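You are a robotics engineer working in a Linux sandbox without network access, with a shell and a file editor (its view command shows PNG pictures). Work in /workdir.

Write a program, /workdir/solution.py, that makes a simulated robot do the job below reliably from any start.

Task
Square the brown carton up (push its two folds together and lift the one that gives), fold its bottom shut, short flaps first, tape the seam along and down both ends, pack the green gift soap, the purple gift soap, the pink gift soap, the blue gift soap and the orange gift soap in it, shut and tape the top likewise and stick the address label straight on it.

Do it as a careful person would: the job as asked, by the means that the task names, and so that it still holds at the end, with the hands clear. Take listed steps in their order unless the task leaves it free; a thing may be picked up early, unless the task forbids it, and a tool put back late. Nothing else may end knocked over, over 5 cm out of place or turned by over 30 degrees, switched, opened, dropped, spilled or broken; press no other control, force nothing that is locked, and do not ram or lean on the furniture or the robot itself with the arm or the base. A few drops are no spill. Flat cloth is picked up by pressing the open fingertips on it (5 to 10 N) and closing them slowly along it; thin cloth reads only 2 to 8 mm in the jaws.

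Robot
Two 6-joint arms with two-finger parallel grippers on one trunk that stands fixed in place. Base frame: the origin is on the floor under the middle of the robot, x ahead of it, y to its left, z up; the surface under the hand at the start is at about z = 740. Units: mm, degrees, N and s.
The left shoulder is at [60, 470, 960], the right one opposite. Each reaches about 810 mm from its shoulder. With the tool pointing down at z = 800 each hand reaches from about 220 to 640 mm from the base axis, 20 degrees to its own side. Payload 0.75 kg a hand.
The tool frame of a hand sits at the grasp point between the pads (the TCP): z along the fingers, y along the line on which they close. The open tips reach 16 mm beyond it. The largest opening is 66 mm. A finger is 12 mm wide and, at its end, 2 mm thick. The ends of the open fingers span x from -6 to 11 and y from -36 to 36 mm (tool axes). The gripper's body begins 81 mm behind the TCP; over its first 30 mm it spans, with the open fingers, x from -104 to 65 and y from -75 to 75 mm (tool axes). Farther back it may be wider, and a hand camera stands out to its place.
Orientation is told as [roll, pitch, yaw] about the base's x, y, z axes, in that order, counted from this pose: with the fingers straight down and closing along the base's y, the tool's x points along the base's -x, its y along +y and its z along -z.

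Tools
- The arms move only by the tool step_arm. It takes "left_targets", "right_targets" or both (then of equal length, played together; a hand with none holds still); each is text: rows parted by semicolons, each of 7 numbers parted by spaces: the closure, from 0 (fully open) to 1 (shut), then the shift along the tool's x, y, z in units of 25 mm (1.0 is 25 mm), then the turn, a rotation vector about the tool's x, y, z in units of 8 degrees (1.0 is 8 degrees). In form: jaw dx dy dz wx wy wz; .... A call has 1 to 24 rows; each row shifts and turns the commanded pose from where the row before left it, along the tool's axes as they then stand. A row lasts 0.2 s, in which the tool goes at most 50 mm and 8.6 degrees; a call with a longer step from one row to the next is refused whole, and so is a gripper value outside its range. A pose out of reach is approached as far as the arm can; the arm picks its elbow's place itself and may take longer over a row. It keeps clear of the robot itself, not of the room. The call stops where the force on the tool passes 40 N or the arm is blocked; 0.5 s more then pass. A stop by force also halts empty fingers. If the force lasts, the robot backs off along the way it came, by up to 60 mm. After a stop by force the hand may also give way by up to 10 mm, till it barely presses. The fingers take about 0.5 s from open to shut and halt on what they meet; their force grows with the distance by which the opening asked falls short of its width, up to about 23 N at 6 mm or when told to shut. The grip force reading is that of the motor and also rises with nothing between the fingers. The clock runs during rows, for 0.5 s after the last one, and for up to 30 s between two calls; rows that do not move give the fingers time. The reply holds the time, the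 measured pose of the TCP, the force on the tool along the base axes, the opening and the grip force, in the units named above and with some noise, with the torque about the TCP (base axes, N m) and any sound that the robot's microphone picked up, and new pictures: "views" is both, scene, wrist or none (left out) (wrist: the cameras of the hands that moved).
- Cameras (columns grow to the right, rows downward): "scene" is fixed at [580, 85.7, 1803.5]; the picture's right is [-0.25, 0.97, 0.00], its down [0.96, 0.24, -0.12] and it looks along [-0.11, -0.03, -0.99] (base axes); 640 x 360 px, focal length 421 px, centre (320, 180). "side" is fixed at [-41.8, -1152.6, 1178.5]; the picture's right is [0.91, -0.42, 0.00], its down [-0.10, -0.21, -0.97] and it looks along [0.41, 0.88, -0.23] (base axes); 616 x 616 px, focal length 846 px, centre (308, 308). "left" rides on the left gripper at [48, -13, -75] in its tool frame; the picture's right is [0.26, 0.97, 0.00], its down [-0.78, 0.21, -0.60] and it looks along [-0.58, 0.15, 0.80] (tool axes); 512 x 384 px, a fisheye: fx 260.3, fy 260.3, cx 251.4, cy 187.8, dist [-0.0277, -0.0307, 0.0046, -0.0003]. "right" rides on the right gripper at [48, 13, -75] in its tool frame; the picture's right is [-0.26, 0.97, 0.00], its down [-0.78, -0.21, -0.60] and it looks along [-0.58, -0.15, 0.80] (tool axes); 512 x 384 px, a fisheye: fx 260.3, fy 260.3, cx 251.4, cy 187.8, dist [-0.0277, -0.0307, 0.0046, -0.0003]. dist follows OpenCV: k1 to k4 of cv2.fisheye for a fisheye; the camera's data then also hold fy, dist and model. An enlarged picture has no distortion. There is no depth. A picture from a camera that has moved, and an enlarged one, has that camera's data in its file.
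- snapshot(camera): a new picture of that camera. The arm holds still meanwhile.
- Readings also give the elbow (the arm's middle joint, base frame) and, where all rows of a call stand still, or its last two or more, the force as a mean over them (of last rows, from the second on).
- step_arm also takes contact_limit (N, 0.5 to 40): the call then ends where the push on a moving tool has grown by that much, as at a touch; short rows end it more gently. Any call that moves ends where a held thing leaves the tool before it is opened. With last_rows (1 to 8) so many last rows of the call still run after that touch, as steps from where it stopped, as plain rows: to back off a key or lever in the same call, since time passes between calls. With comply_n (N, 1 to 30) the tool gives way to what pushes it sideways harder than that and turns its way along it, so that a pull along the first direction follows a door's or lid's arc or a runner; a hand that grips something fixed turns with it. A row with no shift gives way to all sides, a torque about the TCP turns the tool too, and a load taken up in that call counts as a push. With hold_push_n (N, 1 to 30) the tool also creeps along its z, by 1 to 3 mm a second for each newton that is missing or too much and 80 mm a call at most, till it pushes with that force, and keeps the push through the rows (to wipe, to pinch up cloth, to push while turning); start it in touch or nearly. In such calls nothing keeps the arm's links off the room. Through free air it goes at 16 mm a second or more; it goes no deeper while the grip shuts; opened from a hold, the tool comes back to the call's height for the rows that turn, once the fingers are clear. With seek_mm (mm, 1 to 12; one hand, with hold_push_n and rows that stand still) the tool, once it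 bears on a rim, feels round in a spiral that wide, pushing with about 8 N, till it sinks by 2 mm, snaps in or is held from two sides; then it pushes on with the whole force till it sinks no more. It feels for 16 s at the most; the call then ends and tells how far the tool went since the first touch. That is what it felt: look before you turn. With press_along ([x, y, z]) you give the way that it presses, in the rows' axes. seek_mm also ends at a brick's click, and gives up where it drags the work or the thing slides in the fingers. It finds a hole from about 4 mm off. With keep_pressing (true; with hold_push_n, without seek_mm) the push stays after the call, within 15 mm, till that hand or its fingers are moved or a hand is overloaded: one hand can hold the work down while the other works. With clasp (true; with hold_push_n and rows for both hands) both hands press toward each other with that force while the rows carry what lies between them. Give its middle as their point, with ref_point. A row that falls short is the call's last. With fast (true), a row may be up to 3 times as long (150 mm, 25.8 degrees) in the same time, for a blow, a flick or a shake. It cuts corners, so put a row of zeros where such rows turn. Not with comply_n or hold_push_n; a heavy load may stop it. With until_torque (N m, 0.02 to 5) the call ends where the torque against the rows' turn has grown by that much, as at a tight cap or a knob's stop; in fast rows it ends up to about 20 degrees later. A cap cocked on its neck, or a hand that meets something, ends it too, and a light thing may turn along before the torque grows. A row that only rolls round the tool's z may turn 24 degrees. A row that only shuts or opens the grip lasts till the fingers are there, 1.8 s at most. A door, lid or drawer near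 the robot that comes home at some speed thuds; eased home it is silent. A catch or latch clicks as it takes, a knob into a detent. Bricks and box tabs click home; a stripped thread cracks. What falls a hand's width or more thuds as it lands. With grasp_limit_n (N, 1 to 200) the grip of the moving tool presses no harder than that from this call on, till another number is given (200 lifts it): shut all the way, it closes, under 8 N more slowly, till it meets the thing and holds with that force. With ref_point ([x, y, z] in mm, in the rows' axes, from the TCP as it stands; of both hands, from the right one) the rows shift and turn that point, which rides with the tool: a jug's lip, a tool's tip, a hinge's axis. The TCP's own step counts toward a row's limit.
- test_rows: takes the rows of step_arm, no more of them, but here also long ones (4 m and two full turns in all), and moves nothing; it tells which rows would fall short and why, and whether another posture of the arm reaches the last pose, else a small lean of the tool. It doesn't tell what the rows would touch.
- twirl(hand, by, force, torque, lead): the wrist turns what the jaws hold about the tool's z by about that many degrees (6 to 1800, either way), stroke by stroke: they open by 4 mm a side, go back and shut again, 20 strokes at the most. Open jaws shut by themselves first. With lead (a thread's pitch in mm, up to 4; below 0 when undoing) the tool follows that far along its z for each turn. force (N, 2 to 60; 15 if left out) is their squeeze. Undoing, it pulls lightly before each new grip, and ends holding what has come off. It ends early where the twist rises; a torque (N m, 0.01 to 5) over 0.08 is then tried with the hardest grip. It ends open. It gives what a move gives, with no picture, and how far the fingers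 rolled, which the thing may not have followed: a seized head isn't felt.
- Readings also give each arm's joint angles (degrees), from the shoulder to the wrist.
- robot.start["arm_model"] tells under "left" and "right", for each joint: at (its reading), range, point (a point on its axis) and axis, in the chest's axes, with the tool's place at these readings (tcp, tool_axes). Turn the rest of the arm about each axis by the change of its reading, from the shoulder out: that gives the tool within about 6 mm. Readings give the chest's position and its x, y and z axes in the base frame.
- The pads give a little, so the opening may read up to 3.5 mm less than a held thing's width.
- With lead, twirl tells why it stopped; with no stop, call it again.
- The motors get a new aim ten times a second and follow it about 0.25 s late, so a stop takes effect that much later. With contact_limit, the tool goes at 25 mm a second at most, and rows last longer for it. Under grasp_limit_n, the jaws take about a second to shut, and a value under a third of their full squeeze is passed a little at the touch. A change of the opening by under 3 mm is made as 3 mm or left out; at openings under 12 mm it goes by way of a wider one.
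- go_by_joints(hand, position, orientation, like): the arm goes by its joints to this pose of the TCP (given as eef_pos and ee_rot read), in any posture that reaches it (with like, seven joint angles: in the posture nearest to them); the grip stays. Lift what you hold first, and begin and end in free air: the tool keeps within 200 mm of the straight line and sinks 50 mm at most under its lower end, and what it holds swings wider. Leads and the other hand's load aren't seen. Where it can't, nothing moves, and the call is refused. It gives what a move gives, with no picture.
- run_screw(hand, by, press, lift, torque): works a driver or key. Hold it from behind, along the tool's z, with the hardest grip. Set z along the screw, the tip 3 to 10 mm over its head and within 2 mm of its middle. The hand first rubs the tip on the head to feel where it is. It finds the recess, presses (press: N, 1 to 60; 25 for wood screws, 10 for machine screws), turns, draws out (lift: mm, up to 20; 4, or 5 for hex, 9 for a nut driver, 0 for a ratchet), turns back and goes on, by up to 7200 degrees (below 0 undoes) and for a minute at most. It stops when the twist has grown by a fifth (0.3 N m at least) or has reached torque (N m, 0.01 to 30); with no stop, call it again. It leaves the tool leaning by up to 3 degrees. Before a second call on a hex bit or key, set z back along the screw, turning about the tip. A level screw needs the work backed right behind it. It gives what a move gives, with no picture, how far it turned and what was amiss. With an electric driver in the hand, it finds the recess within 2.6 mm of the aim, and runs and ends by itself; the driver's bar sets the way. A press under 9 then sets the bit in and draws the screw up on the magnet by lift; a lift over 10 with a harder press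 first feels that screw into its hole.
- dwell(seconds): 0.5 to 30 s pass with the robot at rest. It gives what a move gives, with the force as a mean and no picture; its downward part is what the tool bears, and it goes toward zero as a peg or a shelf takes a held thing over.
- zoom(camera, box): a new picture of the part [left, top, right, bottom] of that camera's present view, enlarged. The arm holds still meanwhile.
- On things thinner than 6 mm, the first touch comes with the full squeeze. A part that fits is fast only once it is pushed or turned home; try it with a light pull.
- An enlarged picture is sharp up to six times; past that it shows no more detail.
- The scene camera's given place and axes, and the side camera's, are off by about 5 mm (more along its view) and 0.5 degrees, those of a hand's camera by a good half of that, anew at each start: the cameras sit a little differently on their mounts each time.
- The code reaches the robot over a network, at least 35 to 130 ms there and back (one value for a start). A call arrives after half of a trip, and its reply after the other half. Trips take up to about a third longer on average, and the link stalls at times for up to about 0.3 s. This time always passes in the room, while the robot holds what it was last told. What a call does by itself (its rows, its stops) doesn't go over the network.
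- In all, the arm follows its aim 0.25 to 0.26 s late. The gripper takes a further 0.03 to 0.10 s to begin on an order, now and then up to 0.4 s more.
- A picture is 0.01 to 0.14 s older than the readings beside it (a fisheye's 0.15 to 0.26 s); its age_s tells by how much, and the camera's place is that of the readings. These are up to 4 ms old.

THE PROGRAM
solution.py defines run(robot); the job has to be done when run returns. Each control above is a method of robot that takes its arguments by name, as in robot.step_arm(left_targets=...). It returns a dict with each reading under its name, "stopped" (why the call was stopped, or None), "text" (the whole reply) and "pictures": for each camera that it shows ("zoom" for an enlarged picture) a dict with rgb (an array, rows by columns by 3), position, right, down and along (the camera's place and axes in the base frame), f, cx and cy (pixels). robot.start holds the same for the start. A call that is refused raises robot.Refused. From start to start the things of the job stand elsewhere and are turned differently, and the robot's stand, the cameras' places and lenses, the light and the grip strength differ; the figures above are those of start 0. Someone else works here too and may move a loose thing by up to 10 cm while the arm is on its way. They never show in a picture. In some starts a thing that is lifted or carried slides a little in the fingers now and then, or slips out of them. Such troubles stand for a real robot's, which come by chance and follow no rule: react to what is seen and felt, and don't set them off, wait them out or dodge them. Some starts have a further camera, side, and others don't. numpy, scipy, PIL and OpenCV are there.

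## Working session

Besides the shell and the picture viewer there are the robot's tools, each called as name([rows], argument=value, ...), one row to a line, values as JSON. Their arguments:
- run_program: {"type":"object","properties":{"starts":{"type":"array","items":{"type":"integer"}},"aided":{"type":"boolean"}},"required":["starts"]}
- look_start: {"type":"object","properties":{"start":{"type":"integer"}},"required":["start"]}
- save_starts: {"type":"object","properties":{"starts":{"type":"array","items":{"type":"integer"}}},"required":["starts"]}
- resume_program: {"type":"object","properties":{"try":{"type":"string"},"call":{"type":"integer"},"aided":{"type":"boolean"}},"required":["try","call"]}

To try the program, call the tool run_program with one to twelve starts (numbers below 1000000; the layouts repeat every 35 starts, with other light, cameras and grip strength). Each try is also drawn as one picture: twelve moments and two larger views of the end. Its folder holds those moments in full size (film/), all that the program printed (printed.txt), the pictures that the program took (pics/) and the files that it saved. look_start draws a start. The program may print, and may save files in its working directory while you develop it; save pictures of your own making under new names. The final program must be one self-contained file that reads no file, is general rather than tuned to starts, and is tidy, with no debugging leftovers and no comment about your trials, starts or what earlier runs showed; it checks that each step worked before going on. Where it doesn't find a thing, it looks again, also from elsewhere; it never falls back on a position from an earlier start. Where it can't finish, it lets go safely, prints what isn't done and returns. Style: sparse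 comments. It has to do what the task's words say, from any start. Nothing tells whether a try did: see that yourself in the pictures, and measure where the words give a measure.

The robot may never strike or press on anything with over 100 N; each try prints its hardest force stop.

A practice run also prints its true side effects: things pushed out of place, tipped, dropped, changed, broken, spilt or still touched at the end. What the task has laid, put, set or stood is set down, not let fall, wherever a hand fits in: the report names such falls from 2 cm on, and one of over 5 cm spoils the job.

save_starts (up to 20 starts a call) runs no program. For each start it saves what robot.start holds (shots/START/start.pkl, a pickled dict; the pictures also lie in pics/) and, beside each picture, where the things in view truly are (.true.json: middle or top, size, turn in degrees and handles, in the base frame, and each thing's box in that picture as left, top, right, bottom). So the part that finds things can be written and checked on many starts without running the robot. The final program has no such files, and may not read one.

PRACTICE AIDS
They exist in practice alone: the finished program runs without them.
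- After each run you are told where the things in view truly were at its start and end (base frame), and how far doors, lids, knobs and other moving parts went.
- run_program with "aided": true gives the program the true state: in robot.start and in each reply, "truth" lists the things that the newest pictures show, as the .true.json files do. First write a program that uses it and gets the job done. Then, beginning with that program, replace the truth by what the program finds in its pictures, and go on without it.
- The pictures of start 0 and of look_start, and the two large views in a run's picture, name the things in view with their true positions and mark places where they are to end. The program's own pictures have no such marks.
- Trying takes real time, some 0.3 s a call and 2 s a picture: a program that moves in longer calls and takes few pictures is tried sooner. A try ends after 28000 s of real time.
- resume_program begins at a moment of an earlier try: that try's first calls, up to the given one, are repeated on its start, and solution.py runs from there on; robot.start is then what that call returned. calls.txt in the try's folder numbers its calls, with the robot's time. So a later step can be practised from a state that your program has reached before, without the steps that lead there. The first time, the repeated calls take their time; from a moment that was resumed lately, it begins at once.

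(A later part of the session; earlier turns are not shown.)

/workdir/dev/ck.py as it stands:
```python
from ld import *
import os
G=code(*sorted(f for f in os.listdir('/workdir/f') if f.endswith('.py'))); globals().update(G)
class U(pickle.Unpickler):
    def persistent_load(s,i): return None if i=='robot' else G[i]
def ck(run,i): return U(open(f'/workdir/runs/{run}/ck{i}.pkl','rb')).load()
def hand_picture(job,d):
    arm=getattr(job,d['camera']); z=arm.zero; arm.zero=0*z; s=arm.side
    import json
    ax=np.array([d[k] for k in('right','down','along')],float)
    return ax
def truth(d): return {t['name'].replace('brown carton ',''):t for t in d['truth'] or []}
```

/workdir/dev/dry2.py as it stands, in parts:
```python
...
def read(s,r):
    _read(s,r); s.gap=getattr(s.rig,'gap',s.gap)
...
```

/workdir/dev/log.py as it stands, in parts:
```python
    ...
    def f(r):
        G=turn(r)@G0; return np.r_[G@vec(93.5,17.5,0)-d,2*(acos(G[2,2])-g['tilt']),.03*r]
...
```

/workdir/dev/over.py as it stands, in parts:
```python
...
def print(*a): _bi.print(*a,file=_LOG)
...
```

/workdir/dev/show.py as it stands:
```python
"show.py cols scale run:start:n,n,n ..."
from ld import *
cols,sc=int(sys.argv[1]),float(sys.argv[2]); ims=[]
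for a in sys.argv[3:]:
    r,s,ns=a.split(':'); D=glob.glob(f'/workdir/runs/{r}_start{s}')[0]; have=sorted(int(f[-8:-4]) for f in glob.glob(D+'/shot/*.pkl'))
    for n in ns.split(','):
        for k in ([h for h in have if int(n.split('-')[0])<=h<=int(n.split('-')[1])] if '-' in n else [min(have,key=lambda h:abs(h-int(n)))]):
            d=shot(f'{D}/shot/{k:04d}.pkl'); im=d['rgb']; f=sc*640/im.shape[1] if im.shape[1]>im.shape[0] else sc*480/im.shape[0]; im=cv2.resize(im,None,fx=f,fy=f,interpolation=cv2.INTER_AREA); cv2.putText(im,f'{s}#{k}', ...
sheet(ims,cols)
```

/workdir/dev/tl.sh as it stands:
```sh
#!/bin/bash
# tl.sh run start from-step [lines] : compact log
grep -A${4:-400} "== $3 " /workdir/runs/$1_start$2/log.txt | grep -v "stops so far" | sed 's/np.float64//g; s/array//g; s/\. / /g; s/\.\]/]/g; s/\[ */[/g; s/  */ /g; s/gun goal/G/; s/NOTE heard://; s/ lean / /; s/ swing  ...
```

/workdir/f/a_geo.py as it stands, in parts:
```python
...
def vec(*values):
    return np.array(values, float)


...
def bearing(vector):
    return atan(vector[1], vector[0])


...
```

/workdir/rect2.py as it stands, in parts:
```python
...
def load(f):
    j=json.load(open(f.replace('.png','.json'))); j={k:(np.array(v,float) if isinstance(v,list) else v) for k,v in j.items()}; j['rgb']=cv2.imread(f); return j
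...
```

```bash
cd /workdir && for s in 55 65 63; do echo "--- $s"; dev/tl.sh 130 $s 17 24 | grep -v " G " | cut -c1-170; done
```

```text
--- 55
#663 == 17 tape the top t1113 real1378
#673 followed 5 l at [91 -1 9] lag [1 1 -4] push [1 1 -5]
#676 end hold_shut lz838
#681 glance (([3., -3]), 0)
#689 gap 26.2 N 9.9 lag [0.5 1.2 1.6]
#690 STOP stopped in row 3 (right hand): the held thing left the tool; the commanded pose 
#690 FORCE r 3 [2 0 1] [26 18 126 -15 20 -134] ['tape', 'take_gun']
#690 TROUBLE stopped in row 3 (right hand): the held thing left the tool; the commanded pose is now the measured one ['tape:1478', 'g:2013', 'take_gun
#692 w90 b[? ? 90 90] t[90 ? 88 89]
#695 gap 22.0 N 9.6 lag [-0.7 -0.2 -0.5]
#700 felt right 52.8/3 49.3/3 46.1/3 41.6/4 39.9/14
#707 look standi [394 -82 50 91 88 90 50 52] moved [0 0 0] w90 b[? ? ? ?] t[87 87 51 52]
#719 followed 6 l at [91 -1 8] lag [1 1 -3] push [1 -0 -10]
#722 end hold_shut lz839
#727 glance (([3., -3]), 0)
#736 gap 22.2 N 9.8 lag [-1.1 -1.2 0.1]
#739 gap 21.8 N 32.3 lag [1.5 -0.7 2.8]
#740 end take_gun lz839 rz878
#743 see -1 [0 -0 0 -0 1] 0.65 goal [-142 0 -49] [-142 -1 -52] F0 g21.8 true [-143 1 -50] [-1 1 1] tls -49 4 -3
#744 see -1 [-0 -1 0 0 1] 0.64 goal [-142 1 -50] [-143 -1 -53] F0 g21.8 true [-143 1 -50] [-1 1 1] tls -49 4 -3
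#745 FORCE r 28 [25 0 -11] [0 56 57 68 78 -48] ['stroke', 'land', 'lift']
#748 FORCE r 27 [24 -1 -12] [0 55 57 68 78 -48] ['lift', 'go', 'trim']
#749 FORCE r 28 [25 0 -12] [2 54 59 68 77 -48] ['stroke', 'land', 'roll']
#751  rip
#753  snap, rip
--- 65
#662 == 17 tape the top t1107 real1396
#674 followed 6 l at [92 -1 9] lag [0 1 -4] push [0 1 -9]
#677 end hold_shut lz844
#683 glance (([3., 1]), 0)
#691 gap 27.0 N 10.6 lag [-1.1 1.5 0 ]
#692 STOP stopped in row 3 (right hand): the held thing left the tool; the commanded pose 
#692 FORCE r 3 [2 2 -2] [32 15 132 -23 17 -128] ['tape', 'take_gun']
#692 TROUBLE stopped in row 3 (right hand): the held thing left the tool; the commanded pose is now the measured one ['tape:1478', 'g:2013', 'take_gun
#694 w88 b[90 ? 90 90] t[90 ? 88 89]
#697 gap 22.1 N 9.9 lag [0.1 0.5 -0.3]
#701 felt right 55.4/2 51.5/2 47.5/3 44.8/8
#708 look standi [379 -76 54 93 86 93 53 49] moved [0 0 0] w88 b[? ? ? ?] t[89 89 52 53]
#720 followed 6 l at [91 0 9] lag [1 -0 -4] push [1 -0 -10]
#723 end hold_shut lz844
#726 glance (([4., 1]), 0)
#734 gap 27.2 N 10.3 lag [-1.3 1.4 0 ]
#735 STOP stopped in row 3 (right hand): the held thing left the tool; the commanded pose 
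#735 FORCE r 3 [2 2 -1] [32 16 131 -22 17 -128] ['tape', 'take_gun']
#735 TROUBLE stopped in row 3 (right hand): the held thing left the tool; the commanded pose is now the measured one ['tape:1478', 'g:2013', 'take_gun
#737 w88 b[90 ? ? 90] t[90 ? 87 89]
#740 gap 22.2 N 11.1 lag [0.1 0.5 0.1]
#744 felt right 52.2/3 48.1/2 45.5/8 43.3/13
#751 look standi [379 -76 54 93 88 99 54 49] moved [0 0 0] w88 b[? ? ? ?] t[89 89 52 53]
#762 followed 5 l at [92 -1 10] lag [0 1 -5] push [2 1 -6]
#765 FORCE l 27 [-4 5 26] [72 29 101 -61 29 85] ['tape', 'hold_shut', 'hold_down']
--- 63
#696 == 17 tape the top t1163 real1460
#707 followed 6 l at [91 -0 9] lag [1 0 -4] push [1 -0 -9]
#710 end hold_shut lz842
#710 TROUBLE the right hand cannot reach [468 -414 911] and on ['tape:1478', 'g:2013', 'take_gun:1507', 'approach:395'] l[351 -45 842] gap65.3 r[333 -
#712 w88 b[90 ? 90 90] t[90 ? 89 90]
#718 look standi [418 -107 47 93 110 95 52 49] moved [1 -1 0] true-est [1.4 1.1 -1 ] 3 w88 b[90 ? ? 90] t[89 89 52 53]
#730 followed 6 l at [91 0 9] lag [1 -0 -4] push [3 1 -8]
#733 end hold_shut lz842
#733 TROUBLE the right hand cannot reach [468 -414 911] and on ['tape:1478', 'g:2013', 'take_gun:1507', 'approach:395'] l[351 -44 842] gap65.8 r[333 -
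#735 w88 b[90 ? 90 90] t[90 90 90 90]
#741 look standi [418 -106 47 93 111 90 52 49] moved [0 0 0] true-est [1.3 0.7 -1 ] 3 w88 b[90 ? ? 90] t[89 89 52 53]
#753 followed 6 l at [91 -1 9] lag [1 1 -4] push [3 1 -8]
#756 end hold_shut lz842
#756 TROUBLE the right hand cannot reach [468 -414 911] and on ['tape:1478', 'g:2013', 'take_gun:1507', 'approach:395'] l[351 -45 842] gap65.3 r[333 -
#758 w88 b[90 ? 90 90] t[90 90 90 90]
#764 look standi [417 -106 47 93 109 92 52 50] moved [-1 0 0] true-est [1.5 0.3 -1 ] 3 w88 b[90 ? ? 90] t[89 89 52 53]
#776 followed 6 l at [91 -2 9] lag [1 2 -4] push [2 1 -8]
#779 end hold_shut lz842
#779 TROUBLE the right hand cannot reach [468 -414 911] and on ['tape:1478', 'g:2013', 'take_gun:1507', 'approach:395'] l[350 -45 842] gap65.3 r[333 -
#781 w88 b[90 ? 90 90] t[90 90 90 90]
#784 FAILED Trouble('the right hand cannot reach [468 -414 911] and on') ['attempt:1191', 'told:2038', 'tape:1478', 'g:2013', 'take_gun:1507']
#786 w88 b[90 ? 90 90] t[89 89 52 53]
```

```bash
cd /workdir/dev && cat > t_gunpark.py <<'E'
from ck import *
import re
for r in sorted(glob.glob('/workdir/runs/'+sys.argv[1]+'_start*')):
    L=open(r+'/log.txt').read().splitlines(); out=[]
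    have=sorted(int(f[-8:-4]) for f in glob.glob(r+'/shot/*.pkl'))
    step=None
    for i,l in enumerate(L):
        m=re.match(r'#(\d+) == (\d+)',l)
        if m: step=int(m[2])
        if step in (5,17) and 'end hold_shut' in l:
            n=int(l[1:].split()[0])
            g=lab=None
            for h in [h for h in have if h<n][::-1][:3]:
                d=pickle.load(open(f'{r}/shot/{h:04d}.pkl','rb')); T=truth(d)
                if 'red tape gun' in T: g=T['red tape gun']; lab=T; break
            gaps=[x.split()[2] for x in L[i:i+8] if ' gap ' in x and 'TROUBLE' not in x][:2]
            if g:
                hp=vec(*g['handles'][0]); dd=vec(*g['centre'])-hp
                lb=[v for k,v in lab.items() if 'label' in k]
                out.append(f"[{step} h{hp.round()} a{bearing(dd)-10.6:.0f} tilt{g['tilt']:.0f} dl{(hp[1]-lb[0]['centre'][1]) if lb else 0:.0f} g{'/'.join(gaps)}]")
    print(r.split('start')[1],*out)
E
python3 t_gunpark.py 130; python3 t_gunpark.py 128; python3 t_gunpark.py 126
```

```text
39
43 [17 h[ 375. -257.  778.] a-2 tilt0 dl126 g22.3/21.7] [17 h[ 380. -259.  778.] a-0 tilt0 dl124 g22.3/21.7] [17 h[ 377. -257.  778.] a-1 tilt0 dl126 g22.3/21.7]
46 [17 h[ 434. -256.  778.] a-3 tilt0 dl123 g22.2/21.8] [17 h[ 435. -255.  778.] a-3 tilt0 dl124 g26.4/21.8]
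52 [5 h[ 349. -243.  778.] a1 tilt0 dl124 g22.4/22.0] [5 h[ 350. -242.  778.] a0 tilt0 dl125 g22.4/22.0] [5 h[ 351. -242.  778.] a0 tilt0 dl125 g22.4/22.0]
53 [17 h[122.  95. 919.] a-43 tilt91 dl520 g22.2/21.8]
55 [17 h[ 359. -315.  797.] a1 tilt5 dl123 g22.2/21.8] [17 h[ 357. -313.  778.] a0 tilt0 dl125 g22.2/21.8]
57
58
59
63
65 [17 h[ 321. -297.  791.] a-0 tilt3 dl121 g27.2/22.2] [17 h[ 322. -295.  788.] a0 tilt2 dl123 g22.2/21.8]
99
39
40
43 [5 h[ 383. -259.  778.] a-1 tilt0 dl124 g23.2/21.7] [5 h[ 377. -257.  778.] a-1 tilt0 dl126 g] [5 h[ 377. -257.  778.] a-1 tilt0 dl126 g]
46
49 [5 h[ 168.  127. 1008.] a-45 tilt105 dl511 g23.2/21.6] [5 h[ 414. -262.  778.] a1 tilt0 dl122 g23.2/21.6]
52 [5 h[ 355. -244.  778.] a0 tilt0 dl123 g22.8/22.0] [5 h[  70.  143. 1020.] a-31 tilt108 dl510 g23.2/22.0]
53 [5 h[ 325. -305.  778.] a-3 tilt0 dl120 g] [5 h[ 325. -305.  778.] a-3 tilt0 dl120 g] [5 h[113. 115. 994.] a-51 tilt96 dl540 g] [5 h[ 323. -305.  778.] a-3 tilt0 dl120 g]
56
58 [5 h[ 361. -258.  778.] a-5 tilt0 dl125 g23.0/22.0] [5 h[ 362. -257.  778.] a-2 tilt0 dl126 g] [5 h[ 362. -257.  778.] a-2 tilt0 dl126 g]
63
69 [5 h[ 149.   98. 1002.] a-51 tilt93 dl533 g]
99
35
36
37 [5 h[141. 120. 999.] a-52 tilt93 dl549 g23.1/21.7] [5 h[ 132.  116. 1003.] a-50 tilt95 dl545 g23.1/22.0]
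38 [5 h[ 353. -274.  778.] a-2 tilt0 dl122 g23.2/21.7] [5 h[128. 128. 998.] a-46 tilt96 dl524 g23.2/21.7] [5 h[ 129.  132. 1003.] a-46 tilt96 dl528 g23.2/21.7] [5 h[ 351. -274.  778.] a-1 tilt0 dl122 g23.2/21.7] [5 h[ 114.  132. 1001.] a-41 tilt102 dl528 g23.2/21.7]
45 [5 h[162. 101. 995.] a-54 tilt89 dl629 g22.9/21.8] [5 h[162. 111. 987.] a-54 tilt92 dl639 g22.9/21.8]
47 [5 h[160. 102. 998.] a-52 tilt88 dl604 g22.8/21.8] [5 h[ 360. -379.  778.] a0 tilt0 dl123 g23.1/21.8] [5 h[ 361. -380.  778.] a1 tilt0 dl122 g23.1/21.8] [5 h[ 360. -378.  778.] a-0 tilt0 dl124 g22.4/21.8]
48 [5 h[150. 112. 992.] a-53 tilt90 dl612 g23.2/21.8]
63 [5 h[ 418. -414.  778.] a3 tilt0 dl121 g23.1/21.8]
67 [5 h[ 316. -291.  778.] a-1 tilt0 dl109 g22.9/22.0] [5 h[128. 127. 998.] a-51 tilt93 dl527 g22.9/22.0]
69
97 [5 h[121. 113. 988.] a-52 tilt90 dl634 g23.2/21.8]
99 [5 h[ 308. -356.  778.] a-2 tilt0 dl124 g22.9/21.8] [5 h[ 307. -354.  778.] a-3 tilt0 dl126 g22.9/21.8] [5 h[ 306. -356.  778.] a-3 tilt0 dl124 g22.9/21.8]
```

```bash
cd /workdir/dev && cat > t_gp2.py <<'E'
from ck import *
import re
for r in sorted(glob.glob('/workdir/runs/'+sys.argv[1]+'_start*')):
    L=open(r+'/log.txt').read().splitlines(); out=[]
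    have=sorted(int(f[-8:-4]) for f in glob.glob(r+'/shot/*.pkl'))
    step=None
    for i,l in enumerate(L):
        m=re.match(r'#(\d+) == (\d+)',l)
        if m: step=int(m[2])
        if step in (5,17) and ' glance ' in l:
            n=int(l[1:].split()[0])
            g=lab=None
            for h in [h for h in have if h<=n][::-1][:2]:
                d=pickle.load(open(f'{r}/shot/{h:04d}.pkl','rb')); T=truth(d)
                if 'red tape gun' in T: g=T['red tape gun']; lab=T; break
            gaps=[x.split()[2] for x in L[i:i+8] if ' gap ' in x and 'TROUBLE' not in x][:2]
            if g:
                hp=vec(*g['handles'][0]); dd=vec(*g['centre'])-hp
                lb=[v for k,v in lab.items() if 'label' in k]
                out.append(f"[{step} #{n} h{hp.round()} a{bearing(dd)-10.6:.0f} tilt{g['tilt']:.0f} dl{(hp[1]-lb[0]['centre'][1]) if lb else 0:.0f} g{'/'.join(gaps)}]")
    print(r.split('start')[1],*out)
E
python3 t_gp2.py 130; python3 t_gp2.py 128;  python3 show.py 3 .7 130:55:681,691,692 130:65:683,693,694
```

```text
39 [5 #239 h[ 377. -271.  778.] a-1 tilt0 dl109 g23.2/22.0] [17 #721 h[ 380. -260.  778.] a-4 tilt0 dl120 g22.0/22.0]
43 [5 #228 h[ 386. -274.  778.] a-0 tilt0 dl109 g24.8/21.7] [17 #669 h[ 379. -260.  778.] a-2 tilt0 dl123 g22.3/21.7] [17 #784 h[ 375. -257.  778.] a-2 tilt0 dl126 g22.3/21.7] [17 #895 h[ 380. -259.  778.] a-0 tilt0 dl124 g22.3/21.7] [17 #968 h[ 377. -257.  778.] a-1 tilt0 dl126 g22.3/21.7]
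46 [5 #231 h[ 444. -270.  778.] a-2 tilt0 dl109 g23.4/21.8] [17 #686 h[ 436. -252.  778.] a-6 tilt0 dl127 g22.4/21.8] [17 #759 h[ 434. -256.  778.] a-3 tilt0 dl123 g22.2/21.8] [17 #833 h[ 435. -255.  778.] a-3 tilt0 dl124 g26.4/21.8]
52 [5 #232 h[ 359. -258.  778.] a2 tilt0 dl109 g23.6/22.0] [5 #303 h[ 349. -243.  778.] a1 tilt0 dl124 g22.4/22.0] [5 #376 h[ 350. -242.  778.] a0 tilt0 dl125 g22.4/22.0] [5 #449 h[ 351. -242.  778.] a0 tilt0 dl125 g22.4/22.0]
53 [5 #237 h[ 331. -316.  778.] a-3 tilt0 dl109 g22.9/21.8] [17 #735 h[ 329. -302.  778.] a-6 tilt0 dl123 g26.6/21.8] [17 #962 h[ 331. -304.  778.] a-3 tilt0 dl121 g22.2/21.8]
55 [5 #243 h[ 364. -329.  778.] a2 tilt0 dl109 g23.8/21.8] [17 #681 h[ 357. -314.  778.] a0 tilt0 dl124 g26.2/22.0] [17 #727 h[ 360. -313.  778.] a1 tilt0 dl125 g22.2/21.8] [17 #796 h[ 357. -313.  778.] a0 tilt0 dl125 g22.2/21.8]
57 [5 #289 h[ 414. -278.  778.] a0 tilt0 dl109 g23.7/21.9] [17 #747 h[ 409. -262.  778.] a-0 tilt0 dl125 g22.5/21.9]
58 [5 #254 h[ 361. -274.  778.] a-1 tilt0 dl109 g23.0/22.0] [17 #700 h[ 357. -259.  778.] a-3 tilt0 dl124 g22.3/22.0]
59
63 [5 #240 h[ 427. -426.  778.] a3 tilt0 dl109 g22.9/21.8]
65 [5 #233 h[ 321. -309.  778.] a2 tilt0 dl109 g22.8/21.8] [17 #683 h[ 320. -297.  778.] a0 tilt0 dl121 g27.0/22.1] [17 #726 h[ 323. -295.  778.] a0 tilt0 dl123 g27.2/22.2] [17 #769 h[ 324. -293.  778.] a0 tilt0 dl125 g22.2/21.8]
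99
39 [5 #229 h[ 377. -271.  778.] a-1 tilt0 dl109 g23.2/22.0]
40 [5 #237 h[ 415. -308.  778.] a0 tilt0 dl109 g23.2/21.8]
43 [5 #276 h[ 386. -274.  778.] a-0 tilt0 dl109 g22.9/21.7] [5 #456 h[ 383. -259.  778.] a-1 tilt0 dl124 g23.2/21.7] [5 #577 h[ 377. -257.  778.] a-1 tilt0 dl126 g] [5 #606 h[ 377. -257.  778.] a-1 tilt0 dl126 g]
46 [5 #216 h[ 444. -270.  778.] a-2 tilt0 dl109 g23.0/21.8]
49 [5 #250 h[ 411. -276.  778.] a1 tilt0 dl108 g23.2/21.6] [5 #380 h[ 411. -262.  778.] a-1 tilt0 dl122 g23.2/21.6] [5 #542 h[ 414. -262.  778.] a1 tilt0 dl122 g23.2/21.6]
52 [5 #240 h[ 359. -258.  778.] a2 tilt0 dl109 g22.8/22.0] [5 #323 h[ 355. -244.  778.] a0 tilt0 dl123 g22.8/22.0] [5 #472 h[ 353. -242.  778.] a-2 tilt0 dl125 g23.2/22.0]
53 [5 #234 h[ 331. -316.  778.] a-3 tilt0 dl109 g22.9/21.8] [5 #428 h[ 325. -305.  778.] a-3 tilt0 dl120 g] [5 #459 h[ 325. -305.  778.] a-3 tilt0 dl120 g] [5 #607 h[ 332. -300.  778.] a-7 tilt0 dl125 g] [5 #770 h[ 323. -305.  778.] a-3 tilt0 dl120 g]
56 [5 #221 h[ 362. -297.  778.] a2 tilt0 dl109 g23.0/21.8]
58 [5 #224 h[ 361. -274.  778.] a-1 tilt0 dl109 g22.7/22.0] [5 #346 h[ 361. -258.  778.] a-5 tilt0 dl125 g23.0/22.0] [5 #470 h[ 362. -257.  778.] a-2 tilt0 dl126 g] [5 #499 h[ 362. -257.  778.] a-2 tilt0 dl126 g]
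63 [5 #225 h[ 427. -426.  778.] a3 tilt0 dl109 g23.1/21.8]
69 [5 #257 h[ 363. -325.  778.] a-2 tilt0 dl110 g] [5 #390 h[ 353. -313.  778.] a-4 tilt0 dl122 g]
99 [5 #473 h[ 319. -383.  778.] a-1 tilt0 dl97 g28.9/21.8]
```

View /workdir/v/a.png

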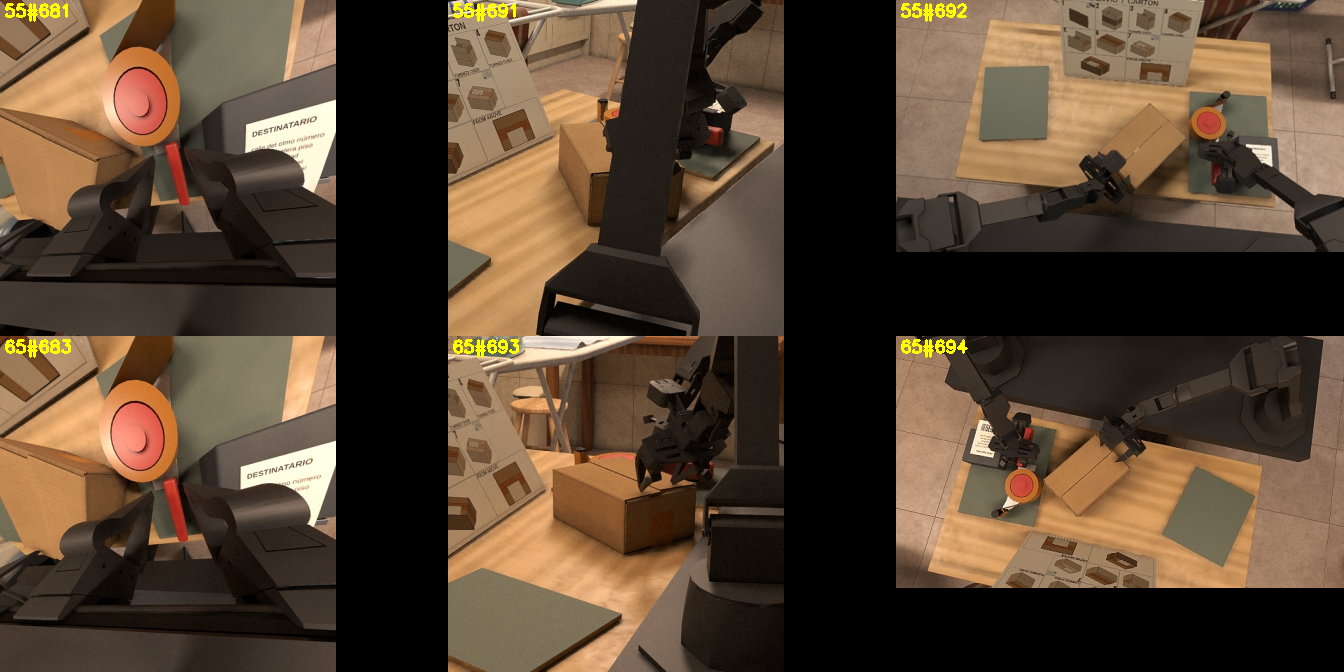

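```bash
cd /workdir && cat dev/over.py | head -70; sed -n 120,200p dev/log.py; grep -n "" runs/130_start55/calls.txt | sed -n 690,700p | cut -c1-250; ls runs/130_start55
```

```text
# ---- development overlay (not part of the final program)
import pickle as _pk, os as _os, json as _js, time as _tm, traceback as _tb
np.set_printoptions(precision=1, suppress=True, linewidth=170)
class Dev:
    r=None; n=0; truth={}; t=0; t0=_tm.time(); tag=''; meta=None
_LOG=open('log.txt','w',buffering=1); import builtins as _bi
def print(*a): _bi.print(*a,file=_LOG)
_call=Rig.call
def _logged(self,tool,**k):
    Dev.n+=1; f=getattr(self.robot,tool)
    class P:
        Refused=self.robot.Refused
        def __getattr__(s,name):
            def g(**kw):
                r=f(**kw); Dev.t=r.get('time_s',Dev.t); Dev.r=r if 'left_force' in r else Dev.r
                for t in r.get('truth',None) or []: Dev.truth[t['name'].replace('brown carton ','')]=dict(t,t=Dev.t,n=Dev.n)
                for cam,p in (r.get('pictures') or {}).items():
                    _os.makedirs('shot',exist_ok=True)
                    _pk.dump(dict({a:b for a,b in p.items() if a!='rgb'},png=cv2.imencode('.png',p['rgb'][...,::-1])[1],camera=kw.get('camera'),truth=r.get('truth'),tag=Dev.tag,meta=Dev.meta),open(f'shot/{Dev.n:04d}.pkl','wb'))
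                for ln in r['text'].split('\n'):
                    if tool not in ('zoom','snapshot','test_rows') and ln.strip() and not ln.startswith(('time_s','left_','right_','chest ','stopped in','stops so far','left joints allow','right joints allow')): print(f'#{Dev.n} NOTE',ln[:150])
                if r['stopped']: print(f'#{Dev.n} STOP',r['stopped'][:80])
                for h in ('left','right'):
                    if tool=='step_arm' and h+'_targets' in kw and (r['stopped'] or norm(r[h+'_force'])>27): print(f'#{Dev.n} FORCE',h[0],round(norm(r[h+'_force'])),np.round(r[h+'_force']),np.delete(r[h+'_joint angles'],2).round(),[f'{f.name}' for f in _tb.extract_stack()[-12:-3] if f.name not in ('g','move','play','call','told','attempt','drive','run','<lambda>','_logged')][-3:])
                return r
            return g
    robot=self.robot; self.robot=P()
    try: return _call(self,tool,**k)
    finally: self.robot=robot
Rig.call=_logged
    r=_fl(picture,near,*a); say('label',r and ((r.middle-near)[:2].round(),round(r.angle-(a[1] if len(a)>1 else 0),1))); return r

_lf=Job.lift_fold
def lift_fold_(s,f):
    Dev.lift=['dip%.0f %.0f/%.1f'%(acos(s.left.rot[2,2])-90,s.left.force[2],s.left.at[2]-740)]
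    try: _lf(s,f)
    finally: say('lift',*Dev.lift)
Job.lift_fold=lift_fold_

_bel=Gun.believe
def believe(s,st): Dev.held=s; _bel(s,st)
Gun.believe=believe
def gun_line(g):
    s,b=g.arm,g.box; X,G=true_gun(s); f=lambda v:vec(v@b.u,v@b.n,v[2])
    out=['goal',f(s.goal.at-b.top).round(),'read',f(s.at-b.top).round(),'F%.0f g%.1f'%(norm(s.row.push),s.gap)]
    if X is not None: out+=['true',f(X-Dev.off*vec(1,1,0)-b.top).round(),Rotation.from_matrix(s.rot.T@G@GUN_IN_HAND.T).as_euler('yzx',True).round(),'tls %.0f %.0f %.0f'%(atan(-f(G[:,0])[0],-G[2,0]),acos(G[2,2])-90,wrap(bearing(G[:,2])-b.angle+180))]
    return out
_see=Gun.see
def see(s,face):
    Dev.meta=dict(q=s.arm.q,zero=s.arm.zero,error=s.eye.error,box=s.box.state,off=Dev.off,prior=s.state); Dev.tag='gun'; Dev.score=0
    try: r=_see(s,face)
    finally: Dev.meta=None; Dev.tag=Dev.step
    say('see',face,s.state.round(),'%.2f'%Dev.score,*gun_line(s)); return r
Gun.see=see
_fit=Edges.fit
def fit_(s,*a): r=_fit(s,*a); Dev.score=r[1]; return r
Edges.fit=fit_
_st=Gun.stroke
def stroke(s,*a):
    k=len(s.sounds); r=_st(s,*a); n=s.sounds[k:].count('rip'); peek(Dev.job,s.arm.at+UP*40,380); say('stroke',a,r,n,*gun_line(s)); return r
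Gun.stroke=stroke
690:690 1159.0 s step_arm
691:691 1159.1 s zoom
692:692 1159.2 s snapshot
693:693 1160.4 s step_arm
694:694 1162.2 s step_arm
695:695 1163.5 s step_arm
696:696 1164.3 s step_arm
697:697 1165.1 s step_arm
698:698 1165.9 s step_arm
699:699 1166.9 s step_arm
700:700 1167.7 s step_arm
calls.txt
ck0.pkl
ck1.pkl
ck10.pkl
ck11.pkl
ck12.pkl
ck13.pkl
ck14.pkl
ck15.pkl
ck16.pkl
ck17.pkl
ck18.pkl
ck2.pkl
ck3.pkl
ck4.pkl
ck5.pkl
ck6.pkl
ck7.pkl
ck8.pkl
ck9.pkl
film
film.png
log.txt
pics
printed.txt
shot
solution.py
```

```bash
cd /workdir && dev/tl.sh 130 99 0 70 | cut -c1-200; grep "bounds" runs/130_start99/log.txt; cd dev; python3 show.py 3 .8 130:99:113,114,177,178
```

```text
#0 == 0 find the things t0 real0
#42 label (([-68., -55]), (-1.0))
#44 look lying [425 -8 0 2 0 0 0 0] moved [5 -21 0] w? b[? ? ? ?] t[? ? ? ?]
#46 zero [-1 -0.3 0.1 1.4 1.3 0.8] [0.1 -0.1 0.2 1 -1.5 2.7] bounds 210 -278 184 Thing(middle=([574 , -83.1, 740 ]), angle=(8.0)) n 9
#46 == 1 square the carton t77 real78
#64 look lying [444 26 8 2 0 0 0 0] moved [4 -1 0] true-est [-2.1 -5.2 -1.1] w? b[0 0 0 0] t[? -0 ? ?]
#85 felt left 22.2/4 19.9/6 17.9/6 17.6/5 15.6/6 13.6/6 12.9/7 12.8/8 12.8/6 12.6/10 12.7/11 12.6/12
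#96 NOTE left hand : row 5 (row 5: the arm would meet the robot's body; short by 4.0 mm and 1.0 degrees)
#97 end pin lz744
#98 look lying [447 26 8 2 0 0 0 0] moved [3 0 0] true-est [-1.8 -5.3 -1.1] w? b[0 0 -0 0] t[? -0 0 ?]
#108 FORCE r 27 [-4 0 27] [22 26 116 49 41 -28] ['lift_fold', 'feel', 'feel']
#109 FORCE r 31 [-6 -0 31] [22 26 116 49 41 -28] ['lift_fold', 'feel', 'feel']
#110 FORCE r 34 [-8 -1 34] [22 26 116 49 41 -28] ['lift_fold', 'feel', 'feel']
#111 FORCE r 37 [-10 -2 36] [22 26 116 50 41 -27] ['lift_fold', 'feel', 'feel']
#112 STOP stopped in row 1 (right hand): the force on the tool passed its limit at 40 N (t
#112 FORCE r 5 [-1 0 5] [22 26 116 50 41 -27] ['lift_fold', 'feel', 'feel']
#112 felt right 23.5/21 23.5/25 23.7/27 23.9/31 24.0/34 23.8/36
#112 lift dip44 17/4.1
#112 TROUBLE stopped in row 1 (right hand): the force on the tool passed its limit at 40 N (the readings are from after the stop); the commanded pose 
#114 w? b[0 0 -0 0] t[? ? ? ?]
#115 NOTE left hand : row 2 (row 2: the arm would meet the robot's body; short by 17.0 mm and 1.0 degrees)
#123 look lying [446 26 8 2 1 1 0 -2] moved [0 0 0] true-est [-2.1 -5.5 -1 ] w? b[0 -0 0 0] t[? ? ? ?]
#139 look lying [444 26 8 2 0 0 0 0] moved [4 -1 0] true-est [-2.2 -5.3 -1.1] w? b[0 -0 0 0] t[? -0 ? ?]
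#158 NOTE left hand : row 4 (row 4: the arm would meet the robot's body; short by 5.0 mm and 1.0 degrees)
#159 NOTE left hand : row 1 (row 1: the arm would meet the robot's body; short by 5.0 mm and 1.0 degrees)
#160 end pin lz744
#161 look lying [447 25 8 2 0 0 0 0] moved [3 -1 0] true-est [-2.1 -5.3 -1.1] w? b[0 -0 -0 0] t[? -0 0 ?]
#171 FORCE r 29 [-6 -0 28] [22 26 116 49 41 -27] ['lift_fold', 'feel', 'feel']
#172 FORCE r 31 [-9 -2 30] [22 26 116 49 41 -27] ['lift_fold', 'feel', 'feel']
#173 FORCE r 33 [-8 -0 32] [22 26 116 50 40 -27] ['lift_fold', 'feel', 'feel']
#174 FORCE r 36 [-10 -3 34] [22 26 116 50 40 -27] ['lift_fold', 'feel', 'feel']
#175 FORCE r 40 [-13 -3 37] [22 26 116 50 40 -27] ['lift_fold', 'feel', 'feel']
#176 STOP stopped in row 1 (right hand): the force on the tool passed its limit at 40 N (t
#176 FORCE r 5 [-1 -1 5] [22 26 116 50 40 -27] ['lift_fold', 'feel', 'feel']
#176 felt right 23.4/22 23.5/23 23.6/28 23.6/30 23.4/32 23.5/34 23.5/37
#176 lift dip43 12/4.3
#176 TROUBLE stopped in row 1 (right hand): the force on the tool passed its limit at 40 N (the readings are from after the stop); the commanded pose 
#178 w? b[0 -0 -0 0] t[? ? ? ?]
#179 NOTE left hand : row 3 (row 3: the arm would meet the robot's body; short by 14.0 mm and 0.0 degrees)
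#187 look lying [447 24 8 2 0 1 0 -1] moved [0 0 0] true-est [-2.1 -5.5 -1 ] w? b[0 -1 0 0] t[? ? ? ?]
#201 look lying [443 26 7 2 0 0 0 0] moved [3 0 -1] true-est [-2.3 -5.4 -1.1] w? b[0 -1 0 0] t[? -0 ? -1]
#224 end pin lz744
#225 look lying [445 26 7 2 0 0 0 0] moved [2 0 0] true-est [-2.3 -5.5 -1.1] w? b[0 -0 -0 0] t[? -0 0 ?]
#241 felt right 17.2/7 16.8/10 15.1/9 14.1/10 13.4/11 12.3/11 11.6/11 10.6/15 10.6/19
#252 felt right 18.2/10 17.0/13 13.8/3 9.9/5 7.8/4 6.7/9 6.6/14
#269 lift dip50 14/4.2 16/4.2/3,2 16/4.2/4,2 16/4.1/5,1 18/5.2/13,5 16/4.0/-5,0 16/4.0/-6,1 16/4.0/-7,-0 16/4.0/-5,-0 15/4.0/-5,-1 16/4.0/-5,-1
#275 look lying [448 31 8 10 0 0 0 0] moved [3 5 1] true-est [-1.8 -5.7 -0.4] w? b[-0 -1 0 1] t[? -0 ? -1]
#275 TROUBLE the carton is not square ['square:1287'] l[97 739 1169] gap15.2 r[296 -615 1148] gap65.9
#277 w? b[? ? ? ?] t[? ? ? ?]
#280 look lying [448 31 8 10 -1 2 1 -7] moved [0 0 0] w? b[? ? ? ?] t[? ? ? ?]
#294 look lying [443 28 8 2 0 0 0 0] moved [3 1 0] true-est [-2.5 -5.6 -1.1] w? b[-0 -0 0 0] t[0 -0 ? ?]
#316 end pin lz744
#317 look lying [445 27 8 2 0 0 0 0] moved [2 -1 0] true-est [-2.7 -5.8 -0.1] w? b[-0 0 -0 0] t[? -0 0 ?]
#331 felt right 15.3/4 14.1/5 12.7/4 11.6/5 10.6/5 8.2/4 7.1/4 6.9/8 7.0/13
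#338 FORCE r 29 [-9 -26 -8] [32 18 104 33 51 6] ['square', 'lift_fold_', 'lift_fold']
#339 lift dip48 13/4.1 18/3.8/2,-1 17/3.8/2,-2 18/3.8/1,-3 19/5.5/12,3 24/8.7/33,11
#339 TROUBLE the carton is caught or has slipped from under the finger ['square:1284', 'lift_fold_:2072', 'lift_fold:1376'] l[333 -5 744] gap0.0 r[390
#341 w? b[-0 0 -0 1] t[? ? 1 -1]
#343 NOTE left hand : row 2 (row 2: the arm would meet the robot's body; short by 22.0 mm and 1.0 degrees)
#346 FAILED Trouble('the carton is caught or has slipped from under the finger') ['attempt:1191', 'told:2038', 'square:1284', 'lift_fold_:2072', 'lift
#348 w? b[-0 0 -0 1] t[? ? ? -1]
#46 zero [-1.  -0.3  0.1  1.4  1.3  0.8] [ 0.1 -0.1  0.2  1.  -1.5  2.7] bounds 210 -278 184 Thing(middle=array([574. , -83.1, 740. ]), angle=np.float64(8.0)) n 9
```

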